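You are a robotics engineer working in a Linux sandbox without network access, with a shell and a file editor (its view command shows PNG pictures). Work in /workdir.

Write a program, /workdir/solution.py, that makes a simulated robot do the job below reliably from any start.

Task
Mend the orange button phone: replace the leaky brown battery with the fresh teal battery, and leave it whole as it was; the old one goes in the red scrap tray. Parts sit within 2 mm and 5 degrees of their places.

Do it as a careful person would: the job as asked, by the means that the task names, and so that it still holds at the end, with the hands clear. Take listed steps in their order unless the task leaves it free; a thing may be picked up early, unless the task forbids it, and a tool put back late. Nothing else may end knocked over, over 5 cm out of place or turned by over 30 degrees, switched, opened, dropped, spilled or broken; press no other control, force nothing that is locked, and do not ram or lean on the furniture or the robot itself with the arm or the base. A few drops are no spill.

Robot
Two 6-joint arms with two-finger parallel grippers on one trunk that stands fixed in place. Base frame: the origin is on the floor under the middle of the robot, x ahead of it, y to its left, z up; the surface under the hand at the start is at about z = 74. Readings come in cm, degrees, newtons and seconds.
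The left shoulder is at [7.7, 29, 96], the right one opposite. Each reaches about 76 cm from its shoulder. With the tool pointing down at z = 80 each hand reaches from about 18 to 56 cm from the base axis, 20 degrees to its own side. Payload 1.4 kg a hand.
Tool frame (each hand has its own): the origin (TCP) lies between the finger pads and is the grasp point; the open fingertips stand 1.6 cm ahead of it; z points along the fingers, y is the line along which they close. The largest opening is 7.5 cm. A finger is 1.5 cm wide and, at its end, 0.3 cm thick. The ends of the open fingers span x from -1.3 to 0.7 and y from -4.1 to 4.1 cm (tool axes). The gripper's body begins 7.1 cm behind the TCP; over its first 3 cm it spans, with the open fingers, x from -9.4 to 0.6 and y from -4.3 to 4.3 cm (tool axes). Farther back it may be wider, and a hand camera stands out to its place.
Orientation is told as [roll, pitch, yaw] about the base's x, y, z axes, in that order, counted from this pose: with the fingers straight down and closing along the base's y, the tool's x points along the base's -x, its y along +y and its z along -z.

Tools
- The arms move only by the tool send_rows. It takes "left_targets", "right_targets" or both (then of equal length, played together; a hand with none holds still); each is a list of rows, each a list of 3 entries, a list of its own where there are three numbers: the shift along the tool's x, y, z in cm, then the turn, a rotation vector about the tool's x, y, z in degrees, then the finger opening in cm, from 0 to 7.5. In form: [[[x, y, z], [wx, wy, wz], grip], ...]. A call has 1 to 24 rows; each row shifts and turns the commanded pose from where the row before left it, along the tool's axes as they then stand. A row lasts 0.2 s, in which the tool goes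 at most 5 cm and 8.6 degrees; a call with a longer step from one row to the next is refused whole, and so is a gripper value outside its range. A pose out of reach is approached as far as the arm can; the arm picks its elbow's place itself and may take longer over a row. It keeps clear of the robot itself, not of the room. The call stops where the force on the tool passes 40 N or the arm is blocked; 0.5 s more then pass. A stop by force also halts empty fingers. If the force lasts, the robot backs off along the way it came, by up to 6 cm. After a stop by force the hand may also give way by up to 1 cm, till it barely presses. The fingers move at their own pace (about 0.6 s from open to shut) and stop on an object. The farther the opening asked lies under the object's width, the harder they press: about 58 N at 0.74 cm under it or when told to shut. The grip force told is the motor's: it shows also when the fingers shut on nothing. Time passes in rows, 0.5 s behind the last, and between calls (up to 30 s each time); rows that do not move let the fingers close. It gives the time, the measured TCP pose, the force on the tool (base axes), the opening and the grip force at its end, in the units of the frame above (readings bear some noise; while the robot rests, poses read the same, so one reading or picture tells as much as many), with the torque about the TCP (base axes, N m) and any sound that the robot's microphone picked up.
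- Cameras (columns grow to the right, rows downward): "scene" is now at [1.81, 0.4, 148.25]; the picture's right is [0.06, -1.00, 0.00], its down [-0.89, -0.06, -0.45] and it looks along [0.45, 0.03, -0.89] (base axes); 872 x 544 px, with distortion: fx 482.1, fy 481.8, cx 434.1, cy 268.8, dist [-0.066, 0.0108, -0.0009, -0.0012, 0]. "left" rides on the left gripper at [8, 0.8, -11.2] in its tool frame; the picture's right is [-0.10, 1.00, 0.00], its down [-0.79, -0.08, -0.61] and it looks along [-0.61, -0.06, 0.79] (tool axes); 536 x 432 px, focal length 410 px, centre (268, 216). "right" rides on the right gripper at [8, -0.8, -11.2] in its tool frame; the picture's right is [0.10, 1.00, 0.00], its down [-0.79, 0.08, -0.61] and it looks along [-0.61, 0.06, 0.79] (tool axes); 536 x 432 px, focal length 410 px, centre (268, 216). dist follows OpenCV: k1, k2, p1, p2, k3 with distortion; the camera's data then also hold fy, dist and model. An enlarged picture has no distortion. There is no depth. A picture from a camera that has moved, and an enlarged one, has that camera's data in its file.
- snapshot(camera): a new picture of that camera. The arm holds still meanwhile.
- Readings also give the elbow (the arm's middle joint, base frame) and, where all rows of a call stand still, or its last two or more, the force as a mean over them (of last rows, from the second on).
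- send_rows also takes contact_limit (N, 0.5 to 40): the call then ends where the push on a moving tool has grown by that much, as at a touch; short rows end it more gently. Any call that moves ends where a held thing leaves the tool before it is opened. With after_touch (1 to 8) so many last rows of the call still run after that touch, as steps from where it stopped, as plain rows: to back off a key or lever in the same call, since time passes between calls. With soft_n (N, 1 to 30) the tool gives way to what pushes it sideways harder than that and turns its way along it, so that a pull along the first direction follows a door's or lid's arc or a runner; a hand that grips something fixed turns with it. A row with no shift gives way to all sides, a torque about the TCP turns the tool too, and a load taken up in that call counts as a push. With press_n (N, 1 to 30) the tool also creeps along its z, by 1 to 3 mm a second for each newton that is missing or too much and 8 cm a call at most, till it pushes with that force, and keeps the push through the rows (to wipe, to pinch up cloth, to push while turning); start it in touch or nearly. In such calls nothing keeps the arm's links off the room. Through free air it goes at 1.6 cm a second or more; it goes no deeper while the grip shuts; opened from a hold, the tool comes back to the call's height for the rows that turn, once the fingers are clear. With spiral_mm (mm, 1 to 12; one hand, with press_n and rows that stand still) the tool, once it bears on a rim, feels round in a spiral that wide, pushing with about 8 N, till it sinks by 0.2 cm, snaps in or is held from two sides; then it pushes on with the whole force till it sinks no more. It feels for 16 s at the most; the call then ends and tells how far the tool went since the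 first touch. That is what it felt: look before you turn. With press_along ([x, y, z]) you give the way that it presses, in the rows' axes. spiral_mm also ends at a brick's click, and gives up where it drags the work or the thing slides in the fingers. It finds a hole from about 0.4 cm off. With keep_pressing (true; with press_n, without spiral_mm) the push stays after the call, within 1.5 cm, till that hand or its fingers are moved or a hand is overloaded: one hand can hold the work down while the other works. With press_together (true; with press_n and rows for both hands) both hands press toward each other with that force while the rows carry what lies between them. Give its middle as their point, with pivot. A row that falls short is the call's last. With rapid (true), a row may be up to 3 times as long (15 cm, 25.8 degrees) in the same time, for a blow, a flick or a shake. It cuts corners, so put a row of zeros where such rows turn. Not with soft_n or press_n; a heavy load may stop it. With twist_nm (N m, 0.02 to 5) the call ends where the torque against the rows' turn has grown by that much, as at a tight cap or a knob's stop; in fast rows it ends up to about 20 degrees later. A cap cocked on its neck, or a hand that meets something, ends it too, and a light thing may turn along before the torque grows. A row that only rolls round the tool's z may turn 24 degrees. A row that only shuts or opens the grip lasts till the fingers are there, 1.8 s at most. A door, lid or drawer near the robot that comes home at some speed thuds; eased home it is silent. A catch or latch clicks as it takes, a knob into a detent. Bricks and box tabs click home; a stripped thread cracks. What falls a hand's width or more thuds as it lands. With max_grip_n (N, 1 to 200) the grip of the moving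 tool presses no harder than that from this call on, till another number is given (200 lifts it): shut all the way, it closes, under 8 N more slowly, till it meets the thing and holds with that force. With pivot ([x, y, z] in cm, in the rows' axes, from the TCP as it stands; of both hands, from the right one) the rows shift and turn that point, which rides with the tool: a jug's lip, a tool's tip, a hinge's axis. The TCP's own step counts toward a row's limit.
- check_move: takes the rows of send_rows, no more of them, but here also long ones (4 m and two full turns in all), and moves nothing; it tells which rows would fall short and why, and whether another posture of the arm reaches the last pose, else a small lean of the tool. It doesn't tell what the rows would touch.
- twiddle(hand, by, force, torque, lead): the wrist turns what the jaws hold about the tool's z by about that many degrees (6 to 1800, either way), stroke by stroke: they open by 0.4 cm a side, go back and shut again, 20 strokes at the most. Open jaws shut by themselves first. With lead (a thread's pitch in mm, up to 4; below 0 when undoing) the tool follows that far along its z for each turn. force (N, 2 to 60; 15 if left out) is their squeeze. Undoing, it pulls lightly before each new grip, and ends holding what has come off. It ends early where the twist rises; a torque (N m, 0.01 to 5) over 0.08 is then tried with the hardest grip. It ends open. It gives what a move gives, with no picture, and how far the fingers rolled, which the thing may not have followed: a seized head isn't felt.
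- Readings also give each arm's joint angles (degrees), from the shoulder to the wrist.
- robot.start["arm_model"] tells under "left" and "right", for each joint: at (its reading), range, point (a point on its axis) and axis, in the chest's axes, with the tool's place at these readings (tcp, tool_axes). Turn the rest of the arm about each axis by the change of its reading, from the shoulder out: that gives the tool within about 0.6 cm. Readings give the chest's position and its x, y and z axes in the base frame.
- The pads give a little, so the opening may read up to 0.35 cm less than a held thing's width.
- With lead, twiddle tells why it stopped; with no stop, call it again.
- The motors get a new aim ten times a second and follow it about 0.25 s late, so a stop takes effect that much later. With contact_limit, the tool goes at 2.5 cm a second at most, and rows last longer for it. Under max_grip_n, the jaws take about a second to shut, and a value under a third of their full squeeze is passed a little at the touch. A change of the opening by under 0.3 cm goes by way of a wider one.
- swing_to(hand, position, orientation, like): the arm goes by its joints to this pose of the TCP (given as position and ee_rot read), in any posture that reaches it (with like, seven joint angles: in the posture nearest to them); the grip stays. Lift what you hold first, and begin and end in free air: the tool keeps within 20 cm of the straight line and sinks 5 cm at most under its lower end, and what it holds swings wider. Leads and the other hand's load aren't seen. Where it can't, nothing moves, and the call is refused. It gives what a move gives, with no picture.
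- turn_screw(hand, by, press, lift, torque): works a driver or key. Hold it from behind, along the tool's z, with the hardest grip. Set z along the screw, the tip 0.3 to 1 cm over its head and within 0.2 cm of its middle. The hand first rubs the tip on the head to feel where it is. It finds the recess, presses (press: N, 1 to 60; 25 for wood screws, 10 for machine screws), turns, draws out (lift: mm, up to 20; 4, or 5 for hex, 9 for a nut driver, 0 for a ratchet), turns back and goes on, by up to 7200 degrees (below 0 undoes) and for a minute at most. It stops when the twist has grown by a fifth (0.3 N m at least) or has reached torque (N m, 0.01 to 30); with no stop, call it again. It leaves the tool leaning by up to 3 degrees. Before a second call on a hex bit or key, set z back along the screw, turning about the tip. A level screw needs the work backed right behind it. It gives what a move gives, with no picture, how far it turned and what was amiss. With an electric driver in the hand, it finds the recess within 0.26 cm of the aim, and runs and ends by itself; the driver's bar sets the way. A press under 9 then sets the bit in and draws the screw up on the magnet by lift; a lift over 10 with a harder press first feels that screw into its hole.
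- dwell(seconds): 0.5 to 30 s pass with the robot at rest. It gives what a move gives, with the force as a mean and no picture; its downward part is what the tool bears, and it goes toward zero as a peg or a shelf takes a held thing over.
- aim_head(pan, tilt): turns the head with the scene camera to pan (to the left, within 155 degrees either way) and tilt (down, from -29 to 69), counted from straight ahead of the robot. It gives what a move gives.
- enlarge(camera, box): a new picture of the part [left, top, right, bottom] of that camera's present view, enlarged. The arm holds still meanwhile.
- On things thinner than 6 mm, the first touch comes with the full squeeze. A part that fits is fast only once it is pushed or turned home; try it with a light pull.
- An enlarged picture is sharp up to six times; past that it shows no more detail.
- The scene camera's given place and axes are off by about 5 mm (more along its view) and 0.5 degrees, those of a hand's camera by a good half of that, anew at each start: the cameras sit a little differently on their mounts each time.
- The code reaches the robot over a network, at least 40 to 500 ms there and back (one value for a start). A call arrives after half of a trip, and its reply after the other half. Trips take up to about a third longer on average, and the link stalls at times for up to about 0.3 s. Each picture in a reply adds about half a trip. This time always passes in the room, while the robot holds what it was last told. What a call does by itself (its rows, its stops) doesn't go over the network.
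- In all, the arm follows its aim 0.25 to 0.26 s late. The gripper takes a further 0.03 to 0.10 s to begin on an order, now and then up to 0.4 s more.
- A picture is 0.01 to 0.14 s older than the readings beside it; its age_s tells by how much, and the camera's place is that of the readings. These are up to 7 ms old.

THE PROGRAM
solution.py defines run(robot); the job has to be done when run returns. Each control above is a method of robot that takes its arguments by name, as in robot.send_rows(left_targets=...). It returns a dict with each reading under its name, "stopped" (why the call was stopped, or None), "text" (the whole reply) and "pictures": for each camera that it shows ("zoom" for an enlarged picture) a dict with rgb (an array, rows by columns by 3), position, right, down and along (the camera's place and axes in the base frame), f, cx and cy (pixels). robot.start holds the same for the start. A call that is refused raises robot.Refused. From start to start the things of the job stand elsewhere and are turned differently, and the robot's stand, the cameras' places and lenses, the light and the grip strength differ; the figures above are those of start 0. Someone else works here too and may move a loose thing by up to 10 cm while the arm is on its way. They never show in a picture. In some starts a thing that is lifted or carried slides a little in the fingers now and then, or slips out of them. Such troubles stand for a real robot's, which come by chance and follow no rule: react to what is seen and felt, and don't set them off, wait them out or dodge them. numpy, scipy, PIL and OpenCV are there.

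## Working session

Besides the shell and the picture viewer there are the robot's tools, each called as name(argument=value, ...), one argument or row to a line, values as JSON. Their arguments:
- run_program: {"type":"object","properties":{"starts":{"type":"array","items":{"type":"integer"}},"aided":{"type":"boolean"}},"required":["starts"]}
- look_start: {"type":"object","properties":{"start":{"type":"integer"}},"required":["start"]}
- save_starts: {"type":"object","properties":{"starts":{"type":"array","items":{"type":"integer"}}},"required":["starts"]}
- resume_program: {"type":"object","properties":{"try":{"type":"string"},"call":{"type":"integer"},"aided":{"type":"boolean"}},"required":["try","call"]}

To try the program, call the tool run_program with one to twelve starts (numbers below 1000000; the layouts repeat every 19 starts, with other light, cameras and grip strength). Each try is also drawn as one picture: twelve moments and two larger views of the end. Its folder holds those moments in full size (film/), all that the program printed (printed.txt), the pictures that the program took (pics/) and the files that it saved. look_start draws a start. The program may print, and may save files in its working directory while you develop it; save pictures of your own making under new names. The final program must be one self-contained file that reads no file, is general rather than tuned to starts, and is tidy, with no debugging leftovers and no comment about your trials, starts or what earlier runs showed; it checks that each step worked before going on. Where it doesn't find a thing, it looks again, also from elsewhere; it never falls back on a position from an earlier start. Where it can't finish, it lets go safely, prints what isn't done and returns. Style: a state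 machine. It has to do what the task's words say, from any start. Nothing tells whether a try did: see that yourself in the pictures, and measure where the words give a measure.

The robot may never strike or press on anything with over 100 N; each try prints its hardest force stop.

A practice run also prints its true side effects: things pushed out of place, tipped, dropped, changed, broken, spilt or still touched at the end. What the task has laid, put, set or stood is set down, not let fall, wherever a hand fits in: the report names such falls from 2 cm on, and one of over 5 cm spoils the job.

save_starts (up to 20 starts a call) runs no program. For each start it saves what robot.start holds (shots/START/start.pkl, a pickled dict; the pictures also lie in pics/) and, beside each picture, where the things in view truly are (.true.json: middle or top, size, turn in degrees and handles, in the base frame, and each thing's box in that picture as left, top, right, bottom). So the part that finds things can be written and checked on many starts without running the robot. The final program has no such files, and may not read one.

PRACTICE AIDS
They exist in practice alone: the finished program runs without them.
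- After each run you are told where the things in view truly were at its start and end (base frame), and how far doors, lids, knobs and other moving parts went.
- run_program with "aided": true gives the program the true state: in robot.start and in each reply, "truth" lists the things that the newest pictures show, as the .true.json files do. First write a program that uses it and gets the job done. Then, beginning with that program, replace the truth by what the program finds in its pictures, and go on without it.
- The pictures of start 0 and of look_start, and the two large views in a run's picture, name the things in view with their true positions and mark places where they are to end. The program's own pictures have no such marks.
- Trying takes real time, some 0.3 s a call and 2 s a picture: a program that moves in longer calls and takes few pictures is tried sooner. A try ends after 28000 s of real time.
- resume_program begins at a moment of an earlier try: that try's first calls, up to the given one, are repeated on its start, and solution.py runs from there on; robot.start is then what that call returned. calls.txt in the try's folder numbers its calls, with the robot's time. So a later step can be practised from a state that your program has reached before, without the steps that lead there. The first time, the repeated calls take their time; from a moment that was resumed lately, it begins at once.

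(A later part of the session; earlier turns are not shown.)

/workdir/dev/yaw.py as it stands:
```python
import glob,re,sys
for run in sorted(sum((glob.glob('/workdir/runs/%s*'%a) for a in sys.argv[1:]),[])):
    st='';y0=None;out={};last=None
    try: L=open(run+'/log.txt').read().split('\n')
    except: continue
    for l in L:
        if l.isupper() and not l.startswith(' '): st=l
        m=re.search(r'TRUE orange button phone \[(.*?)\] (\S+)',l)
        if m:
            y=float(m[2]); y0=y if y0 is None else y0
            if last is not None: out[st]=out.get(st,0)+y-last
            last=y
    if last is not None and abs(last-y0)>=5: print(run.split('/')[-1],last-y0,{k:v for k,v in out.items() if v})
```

run_program(
  starts=[171,172,174,175,176,177,179,180,181,182,184,185],
  aided=true,
)

```text
start 171: the program ran to its end; ended at 455 s after 274 calls; force stops 0; side effects: none; picture: runs/051_start171/film.png
truly, at the start (base frame, cm): orange button phone middle [37.4, -5.7, 75.3], turned -124.0 degrees; fresh teal battery middle [38.5, -13.6, 75.6], turned -122.0 degrees; orange battery cover middle [35.9, -4.7, 75.7], turned -124.0 degrees; scrap top [33.9, 23.1, 74.4], turned -90.0 degrees; blue repair pad middle [39.2, -6.7, 74.6], turned -122.0 degrees; red scrap tray middle [33.9, 23.1, 75.5], turned -90.0 degrees; battery leaflet middle [71.4, -16.7, 87.3], turned -77.0 degrees
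truly, at the end (base frame, cm): orange button phone middle [37.0, -6.0, 75.3], turned -125.0 degrees; orange battery cover middle [35.5, -4.9, 75.7], turned -125.0 degrees; leaky brown battery middle [34.9, 23.2, 74.7], turned -91.0 degrees; scrap top [33.9, 23.1, 74.4], turned -90.0 degrees; red scrap tray middle [33.9, 23.1, 75.5], turned -90.0 degrees; blue repair pad middle [39.1, -6.7, 74.6], turned -122.0 degrees
  trouble: the old battery left the fingers
The phone has its fresh battery and is closed; the old battery is in the scrap tray.
pictures 114

start 172: the program ran to its end; ended at 443 s after 296 calls; force stops 0; side effects: none; picture: runs/051_start172/film.png
truly, at the start (base frame, cm): orange button phone middle [37.1, -4.2, 75.3], turned -127.0 degrees; fresh teal battery middle [37.8, -16.9, 75.6], turned -115.0 degrees; orange battery cover middle [35.7, -3.2, 75.7], turned -127.0 degrees; scrap top [27.7, 19.2, 74.4], turned -91.0 degrees; red scrap tray middle [27.7, 19.2, 75.5], turned -91.0 degrees; blue repair pad middle [37.7, -10.0, 74.6], turned -115.0 degrees; battery leaflet middle [69.7, -0.2, 87.3], turned -95.0 degrees
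truly, at the end (base frame, cm): orange button phone middle [36.2, -4.5, 75.3], turned -125.0 degrees; fresh teal battery middle [35.0, -3.6, 75.6], turned -125.0 degrees; orange battery cover middle [34.7, -3.4, 75.7], turned -125.0 degrees; leaky brown battery middle [29.1, 18.7, 74.7], turned -89.0 degrees; scrap top [27.7, 19.3, 74.4], turned -91.0 degrees; red scrap tray middle [27.7, 19.3, 75.5], turned -91.0 degrees; blue repair pad middle [37.7, -10.0, 74.6], turned -115.0 degrees
  trouble: the old battery left the fingers
  trouble: the left hand does not see the old battery
  trouble: the fresh battery left the fingers
  trouble: the cover left the fingers
The phone has its fresh battery and is closed; the old battery is in the scrap tray.
pictures 126

start 174: the program ran to its end; ended at 615 s after 453 calls; force stops 0; side effects: none; picture: runs/051_start174/film.png
truly, at the start (base frame, cm): orange button phone middle [38.1, -11.9, 75.3], turned -75.0 degrees; fresh teal battery middle [39.3, -17.6, 75.6], turned -72.0 degrees; orange battery cover middle [36.4, -12.4, 75.7], turned -75.0 degrees; scrap top [37.7, 18.1, 74.4], turned -111.0 degrees; blue repair pad middle [34.5, -12.6, 74.6], turned -72.0 degrees; red scrap tray middle [37.7, 18.1, 75.5], turned -111.0 degrees; battery leaflet middle [63.7, -12.1, 87.3], turned -87.0 degrees
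truly, at the end (base frame, cm): orange button phone middle [38.3, -13.5, 75.3], turned -73.0 degrees; orange battery cover middle [36.6, -14.1, 75.7], turned -73.0 degrees; leaky brown battery middle [38.1, 19.4, 74.7], turned -90.0 degrees; scrap top [37.8, 19.1, 74.4], turned -112.0 degrees; red scrap tray middle [37.8, 19.1, 75.5], turned -112.0 degrees; blue repair pad middle [34.6, -12.9, 74.6], turned -72.0 degrees
  trouble: the cover left the fingers
  trouble: the old battery left the fingers
  trouble: the fresh battery left the fingers
  trouble: the cover left the fingers
The phone has its fresh battery and is closed; the old battery is in the scrap tray.
pictures 190

start 175: the program ran to its end; ended at 433 s after 294 calls; force stops 0; side effects: none; picture: runs/051_start175/film.png
truly, at the start (base frame, cm): orange button phone middle [38.1, -7.1, 75.3], turned -136.0 degrees; fresh teal battery middle [38.9, -19.4, 75.6], turned -118.0 degrees; orange battery cover middle [36.8, -5.9, 75.7], turned -136.0 degrees; blue repair pad middle [39.1, -12.5, 74.6], turned -118.0 degrees; red scrap tray middle [45.0, 19.9, 75.5], turned -127.0 degrees; battery leaflet middle [69.5, -14.0, 87.3], turned -92.0 degrees
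truly, at the end (base frame, cm): orange button phone middle [38.1, -6.2, 75.3], turned -140.0 degrees; orange battery cover middle [37.0, -4.8, 75.7], turned -140.0 degrees; leaky brown battery middle [46.9, 20.7, 74.7], turned -87.0 degrees; scrap top [45.0, 19.9, 74.4], turned -127.0 degrees; red scrap tray middle [45.0, 19.9, 75.5], turned -127.0 degrees; blue repair pad middle [39.1, -12.5, 74.6], turned -118.0 degrees
  trouble: the old battery left the fingers
  trouble: the fresh battery left the fingers
The phone has its fresh battery and is closed; the old battery is in the scrap tray.
pictures 118

start 176: the program ran to its end; ended at 506 s after 318 calls; force stops 0; side effects: none; picture: runs/051_start176/film.png
truly, at the start (base frame, cm): orange button phone middle [42.8, -4.7, 75.3], turned -71.0 degrees; fresh teal battery middle [47.5, -12.9, 75.6], turned -59.0 degrees; orange battery cover middle [41.1, -5.3, 75.7], turned -71.0 degrees; scrap top [48.6, 25.4, 74.4], turned -63.0 degrees; red scrap tray middle [48.6, 25.4, 75.5], turned -63.0 degrees; blue repair pad middle [41.7, -9.1, 74.6], turned -59.0 degrees; battery leaflet middle [74.7, 4.0, 87.3], turned -92.0 degrees
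truly, at the end (base frame, cm): orange button phone middle [42.1, -5.4, 75.3], turned -66.0 degrees; orange battery cover middle [40.5, -6.1, 75.7], turned -66.0 degrees; leaky brown battery middle [50.3, 26.7, 74.7], turned -141.0 degrees; scrap top [48.6, 25.4, 74.4], turned -63.0 degrees; red scrap tray middle [48.6, 25.4, 75.5], turned -63.0 degrees; blue repair pad middle [41.8, -9.1, 74.6], turned -59.0 degrees
  trouble: the old battery left the fingers
  trouble: something is in the fingers' way at the old battery
The phone has its fresh battery and is closed; the old battery is in the scrap tray.
pictures 130

start 177: the program ran to its end; ended at 592 s after 328 calls; force stops 0; side effects: none; picture: runs/051_start177/film.png
truly, at the start (base frame, cm): orange button phone middle [41.1, -11.3, 75.3], turned -71.0 degrees; fresh teal battery middle [49.3, -21.3, 75.6], turned -81.0 degrees; orange battery cover middle [39.4, -11.9, 75.7], turned -71.0 degrees; scrap top [33.2, 10.1, 74.4], turned -92.0 degrees; red scrap tray middle [33.2, 10.1, 75.5], turned -92.0 degrees; blue repair pad middle [45.4, -15.6, 74.6], turned -81.0 degrees
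truly, at the end (base frame, cm): orange button phone middle [40.4, -10.5, 75.3], turned -71.0 degrees; fresh teal battery middle [39.0, -11.0, 75.6], turned -71.0 degrees; orange battery cover middle [38.7, -11.1, 75.7], turned -71.0 degrees; leaky brown battery middle [33.5, 10.3, 74.7], turned -89.0 degrees; scrap top [33.2, 10.1, 74.4], turned -92.0 degrees; red scrap tray middle [33.2, 10.1, 75.5], turned -92.0 degrees; blue repair pad middle [45.4, -15.6, 74.6], turned -81.0 degrees
  trouble: the cover left the fingers
  trouble: the old battery left the fingers
  trouble: the old battery has moved
  trouble: the fresh battery left the fingers
The phone has its fresh battery and is closed; the old battery is in the scrap tray.
pictures 139

start 179: the program ran to its end; ended at 403 s after 305 calls; force stops 0; side effects: none; picture: runs/051_start179/film.png
truly, at the start (base frame, cm): orange button phone middle [31.0, -16.6, 75.3], turned -128.0 degrees; fresh teal battery middle [29.7, -29.6, 75.6], turned -125.0 degrees; orange battery cover middle [29.6, -15.5, 75.7], turned -128.0 degrees; scrap top [26.4, 6.1, 74.4], turned -55.0 degrees; red scrap tray middle [26.4, 6.1, 75.5], turned -55.0 degrees; blue repair pad middle [30.8, -22.8, 74.6], turned -125.0 degrees; battery leaflet middle [65.6, -15.9, 87.3], turned -85.0 degrees
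truly, at the end (base frame, cm): orange button phone middle [30.8, -16.6, 75.3], turned -128.0 degrees; orange battery cover middle [29.4, -15.5, 75.7], turned -128.0 degrees; leaky brown battery middle [26.1, 6.3, 74.7], turned -92.0 degrees; scrap top [26.4, 6.3, 74.4], turned -55.0 degrees; blue repair pad middle [30.8, -22.8, 74.6], turned -125.0 degrees; red scrap tray middle [26.4, 6.3, 75.5], turned -55.0 degrees
  trouble: the old battery left the fingers
  trouble: the fresh battery left the fingers
The phone has its fresh battery and is closed; the old battery is in the scrap tray.
pictures 130

start 180: the program ran to its end; ended at 373 s after 275 calls; force stops 0; side effects: none; picture: runs/051_start180/film.png
truly, at the start (base frame, cm): orange button phone middle [38.0, -1.7, 75.3], turned -85.0 degrees; fresh teal battery middle [45.1, -8.6, 75.6], turned -75.0 degrees; orange battery cover middle [36.2, -1.9, 75.7], turned -85.0 degrees; scrap top [25.4, 19.5, 74.4], turned -71.0 degrees; red scrap tray middle [25.4, 19.5, 75.5], turned -71.0 degrees; blue repair pad middle [40.6, -3.4, 74.6], turned -75.0 degrees; battery leaflet middle [68.6, -6.1, 87.3], turned -84.0 degrees
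truly, at the end (base frame, cm): orange button phone middle [37.6, -2.6, 75.3], turned -83.0 degrees; orange battery cover middle [35.8, -2.8, 75.7], turned -83.0 degrees; leaky brown battery middle [25.3, 19.3, 74.7], turned -88.0 degrees; scrap top [25.4, 19.5, 74.4], turned -71.0 degrees; red scrap tray middle [25.4, 19.5, 75.5], turned -71.0 degrees; blue repair pad middle [40.6, -3.4, 74.6], turned -75.0 degrees
  trouble: the cover left the fingers
  trouble: the cover left the fingers
The phone has its fresh battery and is closed; the old battery is in the scrap tray.
pictures 117

start 181: the program ran to its end; ended at 692 s after 348 calls; force stops 0; side effects: none; picture: runs/051_start181/film.png
truly, at the start (base frame, cm): orange button phone middle [39.6, -19.3, 75.3], turned -81.0 degrees; fresh teal battery middle [49.0, -25.5, 75.6], turned -75.0 degrees; orange battery cover middle [37.8, -19.6, 75.7], turned -81.0 degrees; scrap top [38.9, 5.0, 74.4], turned -103.0 degrees; red scrap tray middle [38.9, 5.0, 75.5], turned -103.0 degrees; blue repair pad middle [44.5, -20.3, 74.6], turned -75.0 degrees
truly, at the end (base frame, cm): orange button phone middle [39.1, -19.2, 75.3], turned -85.0 degrees; orange battery cover middle [37.4, -19.3, 75.7], turned -84.0 degrees; leaky brown battery middle [38.2, 4.9, 74.7], turned -144.0 degrees; scrap top [38.9, 5.0, 74.4], turned -103.0 degrees; blue repair pad middle [44.5, -20.3, 74.6], turned -75.0 degrees; red scrap tray middle [38.9, 5.0, 75.5], turned -103.0 degrees
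  trouble: the cover left the fingers
  trouble: the old battery left the fingers
  trouble: the fresh battery left the fingers
The phone has its fresh battery and is closed; the old battery is in the scrap tray.
pictures 147

start 182: the program ran to its end; ended at 745 s after 447 calls; force stops 0; side effects: none; picture: runs/051_start182/film.png
truly, at the start (base frame, cm): orange button phone middle [42.0, -8.7, 75.3], turned -114.0 degrees; fresh teal battery middle [41.6, -16.2, 75.6], turned -105.0 degrees; orange battery cover middle [40.4, -8.0, 75.7], turned -114.0 degrees; scrap top [40.6, 16.3, 74.4], turned -84.0 degrees; blue repair pad middle [40.3, -9.5, 74.6], turned -105.0 degrees; red scrap tray middle [40.6, 16.3, 75.5], turned -84.0 degrees; battery leaflet middle [66.7, -10.3, 87.3], turned -92.0 degrees
truly, at the end (base frame, cm): orange button phone middle [43.7, -14.3, 75.3], turned -127.0 degrees; orange battery cover middle [42.2, -13.2, 75.7], turned -126.0 degrees; leaky brown battery middle [41.4, 16.7, 74.7], turned -87.0 degrees; scrap top [40.6, 16.3, 74.4], turned -84.0 degrees; red scrap tray middle [40.6, 16.3, 75.5], turned -84.0 degrees; blue repair pad middle [39.9, -10.7, 74.6], turned -106.0 degrees
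  trouble: the cover left the fingers
  trouble: the old battery left the fingers
  trouble: the fresh battery left the fingers
  trouble: the cover is not seen properly in the fingers
  trouble: the cover left the fingers
  trouble: the cover is not seen properly in the fingers
The phone has its fresh battery and is closed; the old battery is in the scrap tray.
pictures 184

start 184: the program ran to its end; ended at 942 s after 527 calls; force stops 0; side effects: none; picture: runs/051_start184/film.png
truly, at the start (base frame, cm): orange button phone middle [43.5, 9.7, 75.3], turned -76.0 degrees; fresh teal battery middle [45.6, -1.4, 75.6], turned -87.0 degrees; orange battery cover middle [41.7, 9.2, 75.7], turned -76.0 degrees; scrap top [23.7, 26.4, 74.4], turned -87.0 degrees; red scrap tray middle [23.7, 26.4, 75.5], turned -87.0 degrees; blue repair pad middle [42.3, 4.6, 74.6], turned -87.0 degrees; battery leaflet middle [67.4, -11.3, 87.3], turned -90.0 degrees
truly, at the end (base frame, cm): orange button phone middle [43.9, 8.2, 75.3], turned -75.0 degrees; orange battery cover middle [42.1, 7.7, 75.7], turned -76.0 degrees; leaky brown battery middle [26.0, 27.9, 74.7], turned -88.0 degrees; scrap top [23.7, 27.4, 74.4], turned -87.0 degrees; red scrap tray middle [23.7, 27.4, 75.5], turned -87.0 degrees; blue repair pad middle [42.4, 4.4, 74.6], turned -86.0 degrees
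  trouble: the old battery left the fingers
  trouble: something is in the fingers' way at the old battery
  trouble: the fresh battery left the fingers
  trouble: the fresh battery left the fingers
  trouble: the cover left the fingers
  trouble: the cover is not seen properly in the fingers
  trouble: the cover left the fingers
The phone has its fresh battery and is closed; the old battery is in the scrap tray.
pictures 216

start 185: the program ran to its end; ended at 628 s after 380 calls; force stops 0; side effects: none; picture: runs/051_start185/film.png
truly, at the start (base frame, cm): orange button phone middle [34.5, -15.7, 75.3], turned -84.0 degrees; fresh teal battery middle [39.6, -26.2, 75.6], turned -98.0 degrees; orange battery cover middle [32.8, -15.9, 75.7], turned -84.0 degrees; scrap top [35.6, 10.1, 74.4], turned -84.0 degrees; red scrap tray middle [35.6, 10.1, 75.5], turned -84.0 degrees; blue repair pad middle [37.5, -19.6, 74.6], turned -98.0 degrees; battery leaflet middle [62.9, -25.4, 87.3], turned -88.0 degrees
truly, at the end (base frame, cm): orange button phone middle [33.9, -16.1, 75.3], turned -85.0 degrees; fresh teal battery middle [32.5, -16.3, 75.6], turned -85.0 degrees; orange battery cover middle [32.1, -16.3, 75.7], turned -85.0 degrees; leaky brown battery middle [36.3, 10.6, 74.7], turned -136.0 degrees; scrap top [35.9, 10.5, 74.4], turned -84.0 degrees; blue repair pad middle [37.5, -19.6, 74.6], turned -98.0 degrees; red scrap tray middle [35.9, 10.5, 75.5], turned -84.0 degrees; battery leaflet middle [62.9, -25.4, 87.3], turned -88.0 degrees
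  trouble: the cover left the fingers
  trouble: the fresh battery left the fingers
  trouble: the fresh battery left the fingers
  trouble: the cover left the fingers
The phone has its fresh battery and is closed; the old battery is in the scrap tray.
pictures 156
```

```bash
cd /workdir && python3 dev/sum.py 051 | head -60; python3 dev/yaw.py 051; wc -l src/*.py
```

```text
051_start171 L0: LIFT7(pop) aside take5 SCRAP[!the old battery left the fingers] REC DRAW2 take3 SCRAP take2 FRESH4 take4 COVER5 FAST4(snap) I | F13 ph0.5
051_start172 L1: LIFT3(pop) aside take2 SCRAP[!the old battery left the fingers] REC DRAW[!the left hand does not see the old battery] REC take2 SCRAP take2 FRESH[!the fresh battery left the fingers] REC take3 FRESH4 take4 COVER[!the cover left the fingers] REC take2 COVER4 FAST2(snap) I | F12 ph0.9
051_start174 L3: LIFT3(pop) aside[!the cover left the fingers] REC DRAW2 DRAW1 take6 aside take4 SCRAP[!the old battery left the fingers] REC DRAW2 take3 SCRAP take4 FRESH[!the fresh battery left the fingers] REC take4 FRESH4 take4 COVER[!the cover left the fingers] REC take5 aside take5 COVER5 FAST4(snap) I | F12 ph1.6
051_start175 L4: LIFT10(pop) aside take5 SCRAP[!the old battery left the fingers] REC take4 SCRAP take2 FRESH[!the fresh battery left the fingers] REC take3 FRESH4 take5 COVER4 FAST4(snap) I | F13 ph0.9
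051_start176 L5: LIFT5(pop) aside take4 SCRAP[!the old battery left the fingers] REC DRAW2 take8[!something is in the fingers' way at the old batte] REC DRAW1 take4 SCRAP take2 FRESH5 take4 COVER4 FAST4(snap) I | F12 ph1.0
051_start177 L6: LIFT3(pop) aside[!the cover left the fingers] REC take5 aside take3 SCRAP[!the old battery left the fingers] REC DRAW1[!the old battery has moved] REC take2 SCRAP take4 FRESH[!the fresh battery left the fingers] REC DRAW2 take2 FRESH6 take2 COVER4 FAST3(snap) I | F12 ph1.1
051_start179 L8: LIFT8(pop) aside take4 SCRAP[!the old battery left the fingers] REC DRAW1 take4 SCRAP take2 FRESH[!the fresh battery left the fingers] REC take3 FRESH6 take4 COVER8 FAST2(snap) I | F12 ph0.2
051_start180 L9: LIFT6(pop) aside[!the cover left the fingers] REC take3 aside take2 SCRAP take4 FRESH5 take3 COVER[!the cover left the fingers] REC take3 COVER5 FAST3(snap) I | F12 ph1.0
051_start181 L10: LIFT5(pop) aside[!the cover left the fingers] REC take3 aside take2 SCRAP[!the old battery left the fingers] REC DRAW1 take3 SCRAP take3 FRESH[!the fresh battery left the fingers] REC DRAW1 take2 FRESH3 take5 COVER5 FAST1(snap) I | F12 ph0.5
051_start182 L11: LIFT5(pop) aside[!the cover left the fingers] REC take3 aside take4 SCRAP[!the old battery left the fingers] REC take5 SCRAP take4 FRESH[!the fresh battery left the fingers] REC DRAW1 DRAW1 DRAW1 take4 FRESH3 take3 COVER[!the cover is not seen properly in the fingers] REC aside[!the cover left the fingers] REC take4 FAST7[!the cover is not seen properly in the fingers] REC take4 FAST2(snap) I | F18 ph5.9
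051_start184 L13: LIFT3(pop) aside take4 SCRAP[!the old battery left the fingers] REC DRAW1 take3[!something is in the fingers' way at the old batte] REC DRAW1 DRAW2 DRAW1 take2 SCRAP take2 FRESH[!the fresh battery left the fingers] REC take4 aside[!the fresh battery left the fingers] REC take3 aside take4 FRESH4 take3 COVER[!the cover left the fingers] REC take3 aside take3 COVER[!the cover is not seen properly in the fingers] REC aside[!the cover left the fingers] REC take2 FAST3(snap) I | F13 ph1.6
051_start185 L14: LIFT4(pop) aside[!the cover left the fingers] REC take3 aside take3 SCRAP take4 FRESH[!the fresh battery left the fingers] REC take4 aside[!the fresh battery left the fingers] REC take3 aside take3 FRESH3 take3 COVER[!the cover left the fingers] REC DRAW1 take4 COVER4 FAST1(snap) I | F11 ph0.7
051_start176 5.0 {'LIFT_COVER': 4.0, 'TAKE_PART': 1.0}
051_start182 -13.0 {'DRAW_CLEAR': -4.0, 'FASTEN_COVER': -13.0, 'RECOVER': 4.0}
  487 src/a_vision.py
  456 src/b_robot.py
  443 src/c_task.py
 1386 total
```

```bash
cd /workdir && cat src/c_task.py
```

```text
# ---------------------------------------------------------------- planning

# How deep the fingertips go beside each part, and how hard they squeeze it.
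GRIP_DEPTH = {COVER: 0.45, OLD: 0.3, FRESH: 0.3}
SQUEEZE = {COVER: 25, OLD: 20, FRESH: 20}
# How high a carried part's underside passes above the phone's top, without and with the tray on its way.
OVER_PHONE, OVER_TRAY = 1.2, 2.0


def within(pose, thing, thing_pose, margin):
    """Whether the pose lies over the thing's footprint, grown by this margin."""
    return np.all(abs((inv(thing_pose) @ pose)[:2, 3]) < np.array(thing.size[:2]) / 2 + margin)


def fingertip_on_head(side, yaw, slant, azimuth):
    """The pose, in the phone's frame, of shut fingers that lean in from one side to hold the head down."""
    leaning = turn(z=azimuth * side) @ turn(y=slant) @ turn(z=(yaw - azimuth) * side)
    return shift(3.0, 0.6 * side) @ leaning @ DOWN @ shift(z=-1.6)


def plan_opening(hands, phone, tray):
    """The hand that lifts the cover, its grip, and the other hand's pose on the head, with most room around them."""
    plans = []
    for lifter in hands:
        holder = lifter.other
        grips = [(pitch, shift(0.7) @ astride(0.65, pitch)) for pitch in (16, 22, 28, 35)]
        grips = [(pitch, grip, lifter.arm.posture(phone @ BACK @ grip, 5)) for pitch, grip in grips
                 if lifter.arm.ease(phone @ BACK @ grip)]
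        for yaw, slant, azimuth in product((-45, -30, -15, 0, 15, 30), (42, 48, 55), (30, 45, 65, 85, 100, 115)):
            touch = fingertip_on_head(holder.side, yaw, slant, azimuth)
            if not (grips and 55 < azimuth - yaw < 125 and holder.arm.ease(phone @ touch)):
                continue
            holding, holder_ease = holder.arm.posture(phone @ touch, 0)
            body = holding[holding[:, 3] > 1.2]
            floor = [TABLE + (4 if within(shift(*ball[:3]), TRAY, tray, ball[3] + 1) else 2) for ball in body]
            headroom = (body[:, 2] - body[:, 3] - floor).min()
            room = 2 * min(headroom, 1) + 0.6 * min(holder.arm.before_leaflet(holding), 5)
            for pitch, grip, (lifting, lifter_ease) in grips:
                between = min(gap(lifting[lifting[:, 3] > 0.95], holding), 3)
                merit = room + between + 1.5 * (holder_ease + lifter_ease) - 0.03 * (slant + abs(pitch - 28))
                if between > 0.3:
                    plans.append((merit, lifter, grip, touch))
    if not plans:
        raise Trouble("the two hands cannot both reach the phone")
    return max(plans, key=itemgetter(0))[1:]


Grasp = namedtuple("Grasp", "ease pitch hand grip")


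def grasps_of(hands, part, tilt=0.0, off_centre=0.0):
    """All the ways in which a hand might grip a part."""
    depth = GRIP_DEPTH[part] * (1 - tilt / 90)
    return [Grasp(1, pitch, hand, shift(off_centre) @ turn(z=way) @ astride(depth, pitch))
            for way, pitch, hand in product((0, 180), (0, 12, 25), hands)]


def easiest_goal(hand, grip, goals):
    """The ease and the goal that suits this grip best; earlier goals are preferred."""
    return max(((hand.arm.ease(goal @ grip) * 0.97 ** i, goal) for i, goal in enumerate(goals)), key=itemgetter(0))


def reaching(grasps, poses, leeway=1):
    """Those of the grasps that reach one of these poses, the easiest and most upright first."""
    rated = (grasp._replace(ease=min(grasp.ease, leeway * easiest_goal(grasp.hand, grasp.grip, poses)[0]))
             for grasp in grasps)
    return sorted((each for each in rated if each.ease), key=lambda each: -each.ease * (1 - each.pitch / 250))


def way_off_walls(part, pose, phone, tray):
    """The way, in its own frame, to draw a part beside which the phone or the tray's wall leaves a finger no room."""
    for thing, where, length, margin in ((OPEN, phone, 0.6, 0.2), (TRAY, tray, 2.5, 1.2)):
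        beside = [shift(x, side * (part.size[1] / 2 + 0.5)) for x in (-length, 0, length) for side in (1, -1)]
        taken = [point[:3, 3] for point in beside if within(pose @ point, thing, where, margin)
                 and not (thing is TRAY and within(pose @ point, thing, where, -1.8))]
        if taken:
            way = -np.sum(taken, 0) - (0.01, 0, 0)
            return 4 * way / norm(way)
    return None


# ---------------------------------------------------------------- the job

State = Enum("State", "PREPARE SURVEY LIFT_COVER FIND_PART DRAW_CLEAR TAKE_PART PUT_ASIDE SCRAP_OLD SEAT_FRESH "
                      "SEAT_COVER FASTEN_COVER INSPECT RECOVER GIVE_UP DONE")
DELIVERY = {OLD: State.SCRAP_OLD, FRESH: State.SEAT_FRESH, COVER: State.SEAT_COVER}
HOME = {FRESH: BAY, COVER: BACK}
MOST_TROUBLES, MOST_IN_ONE_STAGE = 30, 8


class Repair:
    """The job as a state machine. Each state has a method of its name, which gives the next state."""

    def __init__(self, robot):
        self.link = Link(robot)
        self.hands = right, left = Hand(self.link, "right"), Hand(self.link, "left")
        right.pair_with(left)
        left.pair_with(right)
        self.head = Head(self.link, self.hands)
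        self.hand = right  # the one at work
        self.overview = self.phone = self.tray = None
        self.to_do = [OLD, FRESH, COVER]  # the parts that have yet to get to their places
        self.closed, self.cover_aside = True, False
        self.part, self.place, self.way = COVER, None, None  # the part in work, its pose, and the way to draw it clear
        self.blocked = self.drawn = 0  # how often that part could not be gripped, and was drawn clear
        self.troubles, self.failed = Counter(), None

    def step(self, state):
        try:
            return getattr(self, state.name.lower())()
        except Trouble as trouble:
            print(f"  trouble: {trouble}")
            self.failed, stage = state, (state, len(self.to_do))
            self.troubles[stage] += 1
            self.blocked += isinstance(trouble, Blocked)
            hopeless = sum(self.troubles.values()) >= MOST_TROUBLES or self.troubles[stage] >= MOST_IN_ONE_STAGE
            return State.GIVE_UP if hopeless else State.RECOVER

    # Helpers

    def locate(self, *things, hints=()):
        """The first of these things that is found, and its pose. The head looks round, then the hands do."""
        for hand in self.hands:
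            hand.park()
        for pan, tilt in ((0, 62), (25, 58), (-25, 58)):
            self.head.aim(pan, tilt)
            view = self.head.look()
            self.overview = self.overview if pan else view
            for thing in things:
                pose = self.head.find(thing, view, hints)
                if pose is not None:
                    return thing, pose
        for hand, y in product(self.hands, (28, 8)):
            hand.other.park()
            hand.go(shift(38, y * hand.side, TABLE + 14) @ DOWN, within=2)
            view = hand.look()
            for thing in things:
                seen = best_of(search(view, thing, (36, y * hand.side, TABLE + thing.top), 20))
                if seen.quality > GOOD:
                    hand.park()
                    return thing, seen.pose
        raise Trouble(f"the {things[0].name} is nowhere to be seen")

    def find_phone(self):
        """Whether the phone is closed, and its pose. A part that has fallen on the open phone may hide it."""
        try:
            look, pose = self.locate(CLOSED, OPEN)
        except Trouble:
            if self.link.catch == "pop" and within(self.locate(self.part)[1], OPEN, self.phone, 3):
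                return False, self.phone
            raise
        if look is OPEN:
            self.link.catch = "pop"
        return look is CLOSED, pose

    def goals_for(self, part):
        if part is OLD:
            return [shift(*self.tray[:2, 3], TABLE + 1) @ shift(-nearer) @ turn(z=yaw + way)
                    for nearer, yaw, way in product((0, 2), (0, -25, 25, -50, 50), (0, 180))]
        return [self.phone @ HOME[part]]

    def delivering(self, part, grasps):
        """Those of the grasps that reach the part's goal. The tray calls for less precision than the phone."""
        return reaching(grasps, self.goals_for(part), leeway=2 if part is OLD else 1)

    def resting_place(self, hand, part, grip, shunned=()):
        """A free place that this grip reaches, and from which some hand can take the part on to its goal."""
        points = [point for point in free_places(self.overview, self.phone, hand.arm.leaflet)
                  if all(apart(shift(*point), other) > 7 for other in shunned)]
        spread = points[::len(points) // 150 + 1]
        onward = self.delivering(part, grasps_of(self.hands, part))
        aligned, any_way = heading(self.phone) + np.array([0, 30, -30]), (0, 45, -45, 90, -90)
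        for least, some, yaws in ((0.7, points[:100], aligned), (0.3, spread, aligned), (0, spread, any_way)):
            grasps = [grasp for grasp in onward if grasp.ease > least]
            for point, yaw in product(some if grasps else (), yaws):
                pose = shift(*point) @ shift(z=part.size[2]) @ turn(z=yaw)
                if hand.arm.ease(pose @ grip) > least and any(each.ease > least for each in reaching(grasps, [pose])):
                    return pose
        return None

    def choose_grasp(self, part, pose):
        """A grasp and the state that follows: straight to the goal, or else by way of a free place."""
        grasps = reaching(grasps_of(self.hands, part, lean(pose), (0, -1.2, 1.2)[self.blocked % 3]), [pose])
        hides_phone = part is not OLD and not self.closed and within(pose, OPEN, self.phone, 2)
        if part is self.to_do[0] and not hides_phone and (direct := self.delivering(part, grasps)):
            return direct[0], DELIVERY[part]
        for grasp in grasps:
            if self.resting_place(grasp.hand, part, grasp.grip) is not None:
                return grasp, State.PUT_ASIDE
        raise Trouble(f"no hand can take the {part.name} to its place")

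    def way_clear(self, part, pose):
        """The way, in its own frame, to draw a part so that the fingers fit beside it, or None.

        A part on the phone or one that leans is better gripped as it is, since drawing could flip it.
        """
        if within(pose, OPEN, self.phone, 0) or lean(pose) > 5 and self.blocked < 3 or self.drawn > 3:
            return None
        way = way_off_walls(part, pose, self.phone, self.tray)
        if way is None and self.blocked:
            strips = (pose @ shift(y=side * (part.size[1] / 2 + 1)) for side in (1, -1))
            bare_left, bare_right = (self.overview.share("table", strip, 2, 0.5) for strip in strips)
            way = (0, np.copysign(4, bare_left - bare_right), 0) if abs(bare_left - bare_right) > 0.4 else None
        if self.blocked > 2 or way is not None and self.drawn % 3 == 2:
            return -np.copysign(6, (inv(pose) @ self.phone)[0, 3]), 0, 0
        return way

    def carry(self, goal):
        start = self.hand.pose @ self.hand.hold
        way = [shift(*point) for point in np.linspace(start[:3, 3], goal[:3, 3], 20)]
        room = OVER_TRAY if any(within(point, TRAY, self.tray, 6) for point in way) else OVER_PHONE
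        self.hand.carry(goal, self.phone[2, 3] + room)

    def carry_to_phone(self, spot_on_it):
        """Bring the held part over the phone, also where that has been moved meanwhile."""
        for _ in range(3):
            self.carry(self.phone @ spot_on_it)
            before, self.phone = self.phone, self.hand.track(OPEN, self.phone)
            if apart(before, self.phone) < 1.5:
                return
            if not self.hand.arm.ease(self.phone @ spot_on_it @ inv(self.hand.hold)):
                break
        raise Trouble("the phone has moved out of the hand's reach")

    def cover_error(self):
        """How far the held cover is from its place."""
        self.phone = self.hand.track(OPEN, self.phone)
        return offset(inv(self.phone) @ self.hand.pose @ self.hand.hold, BACK)

    def pull_cover(self):
        """Pull in small steps, each of which undoes the soft arm's drift, and stop before the phone comes along."""
        hand, start, risen = self.hand, self.hand.pose, 0
        for _ in range(6):
            if self.link.catch == "pop" or risen > 1:
                break
            hand.move(shift(z=risen + 0.9) @ start, 0.3)
            risen = hand.pose[2, 3] - start[2, 3]
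        if self.link.catch != "pop" and self.cover_error()[2] < 0.6:
            raise Trouble("the cover does not come off")

    def check_battery(self):
        """Make sure, from close above, that the fresh battery lies flat in its bay."""
        view = self.hand.look()
        self.phone = self.hand.track(OPEN, self.phone, view)
        fresh = follow(view, FRESH, self.phone @ BAY, TRACKED)
        error = offset(inv(self.phone) @ fresh.pose, BAY) if fresh.quality > FAIR else np.full(6, np.inf)
        if np.any(abs(error - (0, 0, -0.15, 0, 0, 0)) > (0.25, 0.25, 0.3, 1.8, 1.8, 4)):
            self.to_do = [FRESH, COVER]
            raise Trouble("the fresh battery does not lie in its bay")

    # States

    def prepare(self):
        for hand in self.hands:
            hand.calibrate()
            hand.park()
        return State.SURVEY

    def survey(self):
        """With both hands out of the way, see how things stand."""
        _, self.tray = self.locate(TRAY)
        leaflet = find_leaflet(self.overview)
        for hand in self.hands:
            hand.arm.leaflet = leaflet
        if OLD in self.to_do and self.cover_aside and holds_old_battery(self.overview, self.tray):
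            self.to_do.remove(OLD)
        self.closed, self.phone = self.find_phone()
        if not self.to_do:
            return State.INSPECT
        return State.LIFT_COVER if self.closed and FRESH in self.to_do else State.FIND_PART

    def lift_cover(self):
        """One fingertip holds the phone's head down while the other hand pulls the cover off its catch."""
        lifter, grip, touch = plan_opening(self.hands, self.phone, self.tray)
        self.hand, holder, self.part, self.cover_aside = lifter, lifter.other, COVER, False
        holder.asked_opening, lifter.asked_opening = 5.0, 7.3
        standby = shift(2, 4 * holder.side) @ touch
        held = still(CLOSED, self.phone, holder.hover(CLOSED, self.phone, standby))
        holder.jaws(0, 3, max_grip_n=20)
        self.phone = still(CLOSED, self.phone, lifter.hover(CLOSED, self.phone, BACK @ grip))
        self.phone = lifter.straddle(COVER, CLOSED, self.phone, BACK @ grip)
        lifter.clasp(COVER, self.phone @ BACK, 45)
        held = holder.track(CLOSED, held)
        holder.way_out = shift(z=HOVER) @ held @ standby
        holder.go(held @ shift(0.5, 0, 1.5) @ touch, 1.0)
        held = holder.align(CLOSED, held, shift(z=0.5) @ touch, (0.3, 0.4, 0.4))
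        force = min(14 + 3 * self.troubles[State.LIFT_COVER, len(self.to_do)], 23)
        holder.press(force, held[:3, :3] @ (-0.05, 0.2 * holder.side, -1), 20, keep_pressing=True)
        self.pull_cover()
        for x, y in ((-0.2, 0), (-0.5, 3.5)):
            lifter.go(self.phone @ shift(x, y * lifter.side, 2.3) @ BACK @ inv(lifter.hold), 0.7)
        holder.park()
        self.link.catch = "pop"
        return State.PUT_ASIDE

    def find_part(self):
        """Find the next part; first, though, a cover that lies astray. See whether the fingers fit beside it."""
        part = self.to_do[0] if self.closed or self.cover_aside else COVER
        in_bay = [self.phone @ BAY] if part is OLD and not self.closed else []
        self.part, self.place = self.locate(part, hints=in_bay)
        self.way = self.way_clear(self.part, self.place)
        return State.TAKE_PART if self.way is None else State.DRAW_CLEAR

    def draw_clear(self):
        part, pose = self.part, self.place
        self.blocked, self.drawn = 0, self.drawn + 1
        grasps = reaching(reaching(grasps_of(self.hands, part, lean(pose)), [pose]), [pose @ shift(*self.way)])
        if not grasps:
            return State.TAKE_PART
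        _, _, self.hand, grip = grasps[0]
        self.hand.asked_opening = 5.0
        self.hand.draw(part, still(part, pose, self.hand.hover(part, pose, grip)), grip, self.way)
        return State.SURVEY

    def take_part(self):
        part, pose = self.part, self.place
        for _ in range(3):
            (_, _, hand, grip), following = self.choose_grasp(part, pose)
            self.hand = hand
            hand.other.park()
            hand.asked_opening = part.size[1] + 2.5
            if following in (State.SEAT_FRESH, State.SEAT_COVER) and not self.closed:
                self.phone = still(OPEN, self.phone, hand.hover(OPEN, self.phone, HOME[part] @ grip))
                if part is COVER:
                    self.check_battery()
            guess, pose = pose, hand.hover(part, pose, grip)
            if not has_moved(guess, pose):
                self.cover_aside = self.cover_aside and part is not COVER
                hand.clasp(part, hand.straddle(part, part, pose, grip), SQUEEZE[part])
                self.blocked = self.drawn = 0
                return State.FASTEN_COVER if part is COVER and self.closed else following
        raise Trouble(f"the {part.name} does not stay in one place")

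    def put_aside(self):
        hand, part, shunned = self.hand, self.hand.part, []
        while len(shunned) < 4 and (goal := self.resting_place(hand, part, inv(hand.hold), shunned)) is not None:
            self.carry(goal)
            if hand.look().share("table", goal @ shift(z=-part.size[2]), 4.2, 3.2) > 0.85:
                hand.set_down()
                self.cover_aside = self.cover_aside or part is COVER
                return State.SURVEY
            shunned.append(goal)
        raise Trouble(f"there is no free place for the {part.name}")

    def scrap_old(self):
        hand = self.hand
        for _ in range(4):
            ease, goal = easiest_goal(hand, inv(hand.hold), self.goals_for(OLD))
            if not ease:
                break
            self.carry(goal)
            view, rim = hand.look(), shift(z=TRAY.size[2] - 1) @ goal
            if view.share("red", rim, 4.2, 3.7) > 0.95:
                laid = hand.set_down()
                if not within(hand.track(OLD, laid), OLD, laid, 0):
                    raise Trouble("the old battery has not stayed in the tray")
                self.to_do.remove(OLD)
                return State.SURVEY
            seen = next(spot(view, TRAY, rim[:3, 3], 16, 16, least=0.1), None)
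            if seen is None:
                break
            self.tray = seen.pose
        raise Trouble("the tray is no longer where the hand can get at it")

    def seat_fresh(self):
        """The battery goes down till it lies in the bay or the fingertips stand on the bay's walls."""
        self.carry_to_phone(BAY)
        landed = np.clip(self.hand.grip_depth - 0.17, 0.15, 0.33)
        self.phone = self.hand.seat(self.phone, BAY, rim=0.6, play=(0.14, 0.12), landed=landed)
        self.hand.release()
        self.hand.rise(3)
        self.check_battery()
        self.to_do.remove(FRESH)
        return State.SURVEY

    def seat_cover(self):
        """The cover comes down a little short of the phone's head, so that it cannot catch on it."""
        self.carry_to_phone(shift(-1) @ BACK)
        self.phone = self.hand.seat(self.phone, shift(-0.25) @ BACK, rim=0.8, play=(0.22, 0.16), landed=0.3)
        return State.FASTEN_COVER

    def fasten_cover(self):
        """Slide the cover home. Unless its catch is heard, press it and try it with a light pull."""
        hand = self.hand
        for force in (0, 0, 0, 8, 0, 0, 16):
            if self.link.catch == "snap":
                break
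            self.cover_error()
            hand.nudge(self.phone @ shift(z=-0.1) @ BACK @ inv(hand.hold))
            if force:
                hand.press(force, -self.phone[:3, 2])
                hand.lift_off()
                if abs(self.cover_error()[2]) < 0.2:
                    self.link.catch = "snap"
                    hand.lower()
        if self.link.catch != "snap":
            raise Trouble("the cover's catch does not take")
        hand.release()
        hand.rise(3)
        self.to_do.remove(COVER)
        return State.SURVEY

    def inspect(self):
        if not self.closed:
            self.to_do.append(COVER)
            raise Trouble("the phone is not closed")
        if not holds_old_battery(self.overview, self.tray) and not within(self.locate(OLD)[1], TRAY, self.tray, -1):
            self.to_do.append(OLD)
            raise Trouble("the old battery is not in the tray")
        print("The phone has its fresh battery and is closed; the old battery is in the scrap tray.")
        return State.DONE

    def recover(self):
        """Free the hands. A part that is surely loose goes to a free place; any other is set down where it is."""
        hand = self.hand
        if hand.part and self.failed is State.LIFT_COVER and self.link.catch != "pop":
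            hand.lower()
        hand.other.park()
        if hand.part and self.failed in DELIVERY.values() and self.link.catch != "snap":
            return State.PUT_ASIDE
        if hand.part:
            hand.set_down()
        elif hand.pose[2, 3] < TABLE + 7:
            hand.jaws(min(max(hand.opening, hand.asked_opening) + 0.5, 7.5), 3)
        return State.SURVEY if all(each.mount is not None for each in self.hands) else State.PREPARE

    def give_up(self):
        for hand in (self.hand.other, self.hand):
            with suppress(Trouble):
                if hand.part:
                    hand.set_down()
                hand.park()
        print("Not done:", ", ".join(f"the {part.name} is not in its place" for part in self.to_do) or "the last check")
        return State.DONE


def run(robot):
    repair, state = Repair(robot), State.PREPARE
    while state is not State.DONE:
        print(state.name)
        state = repair.step(state)
```

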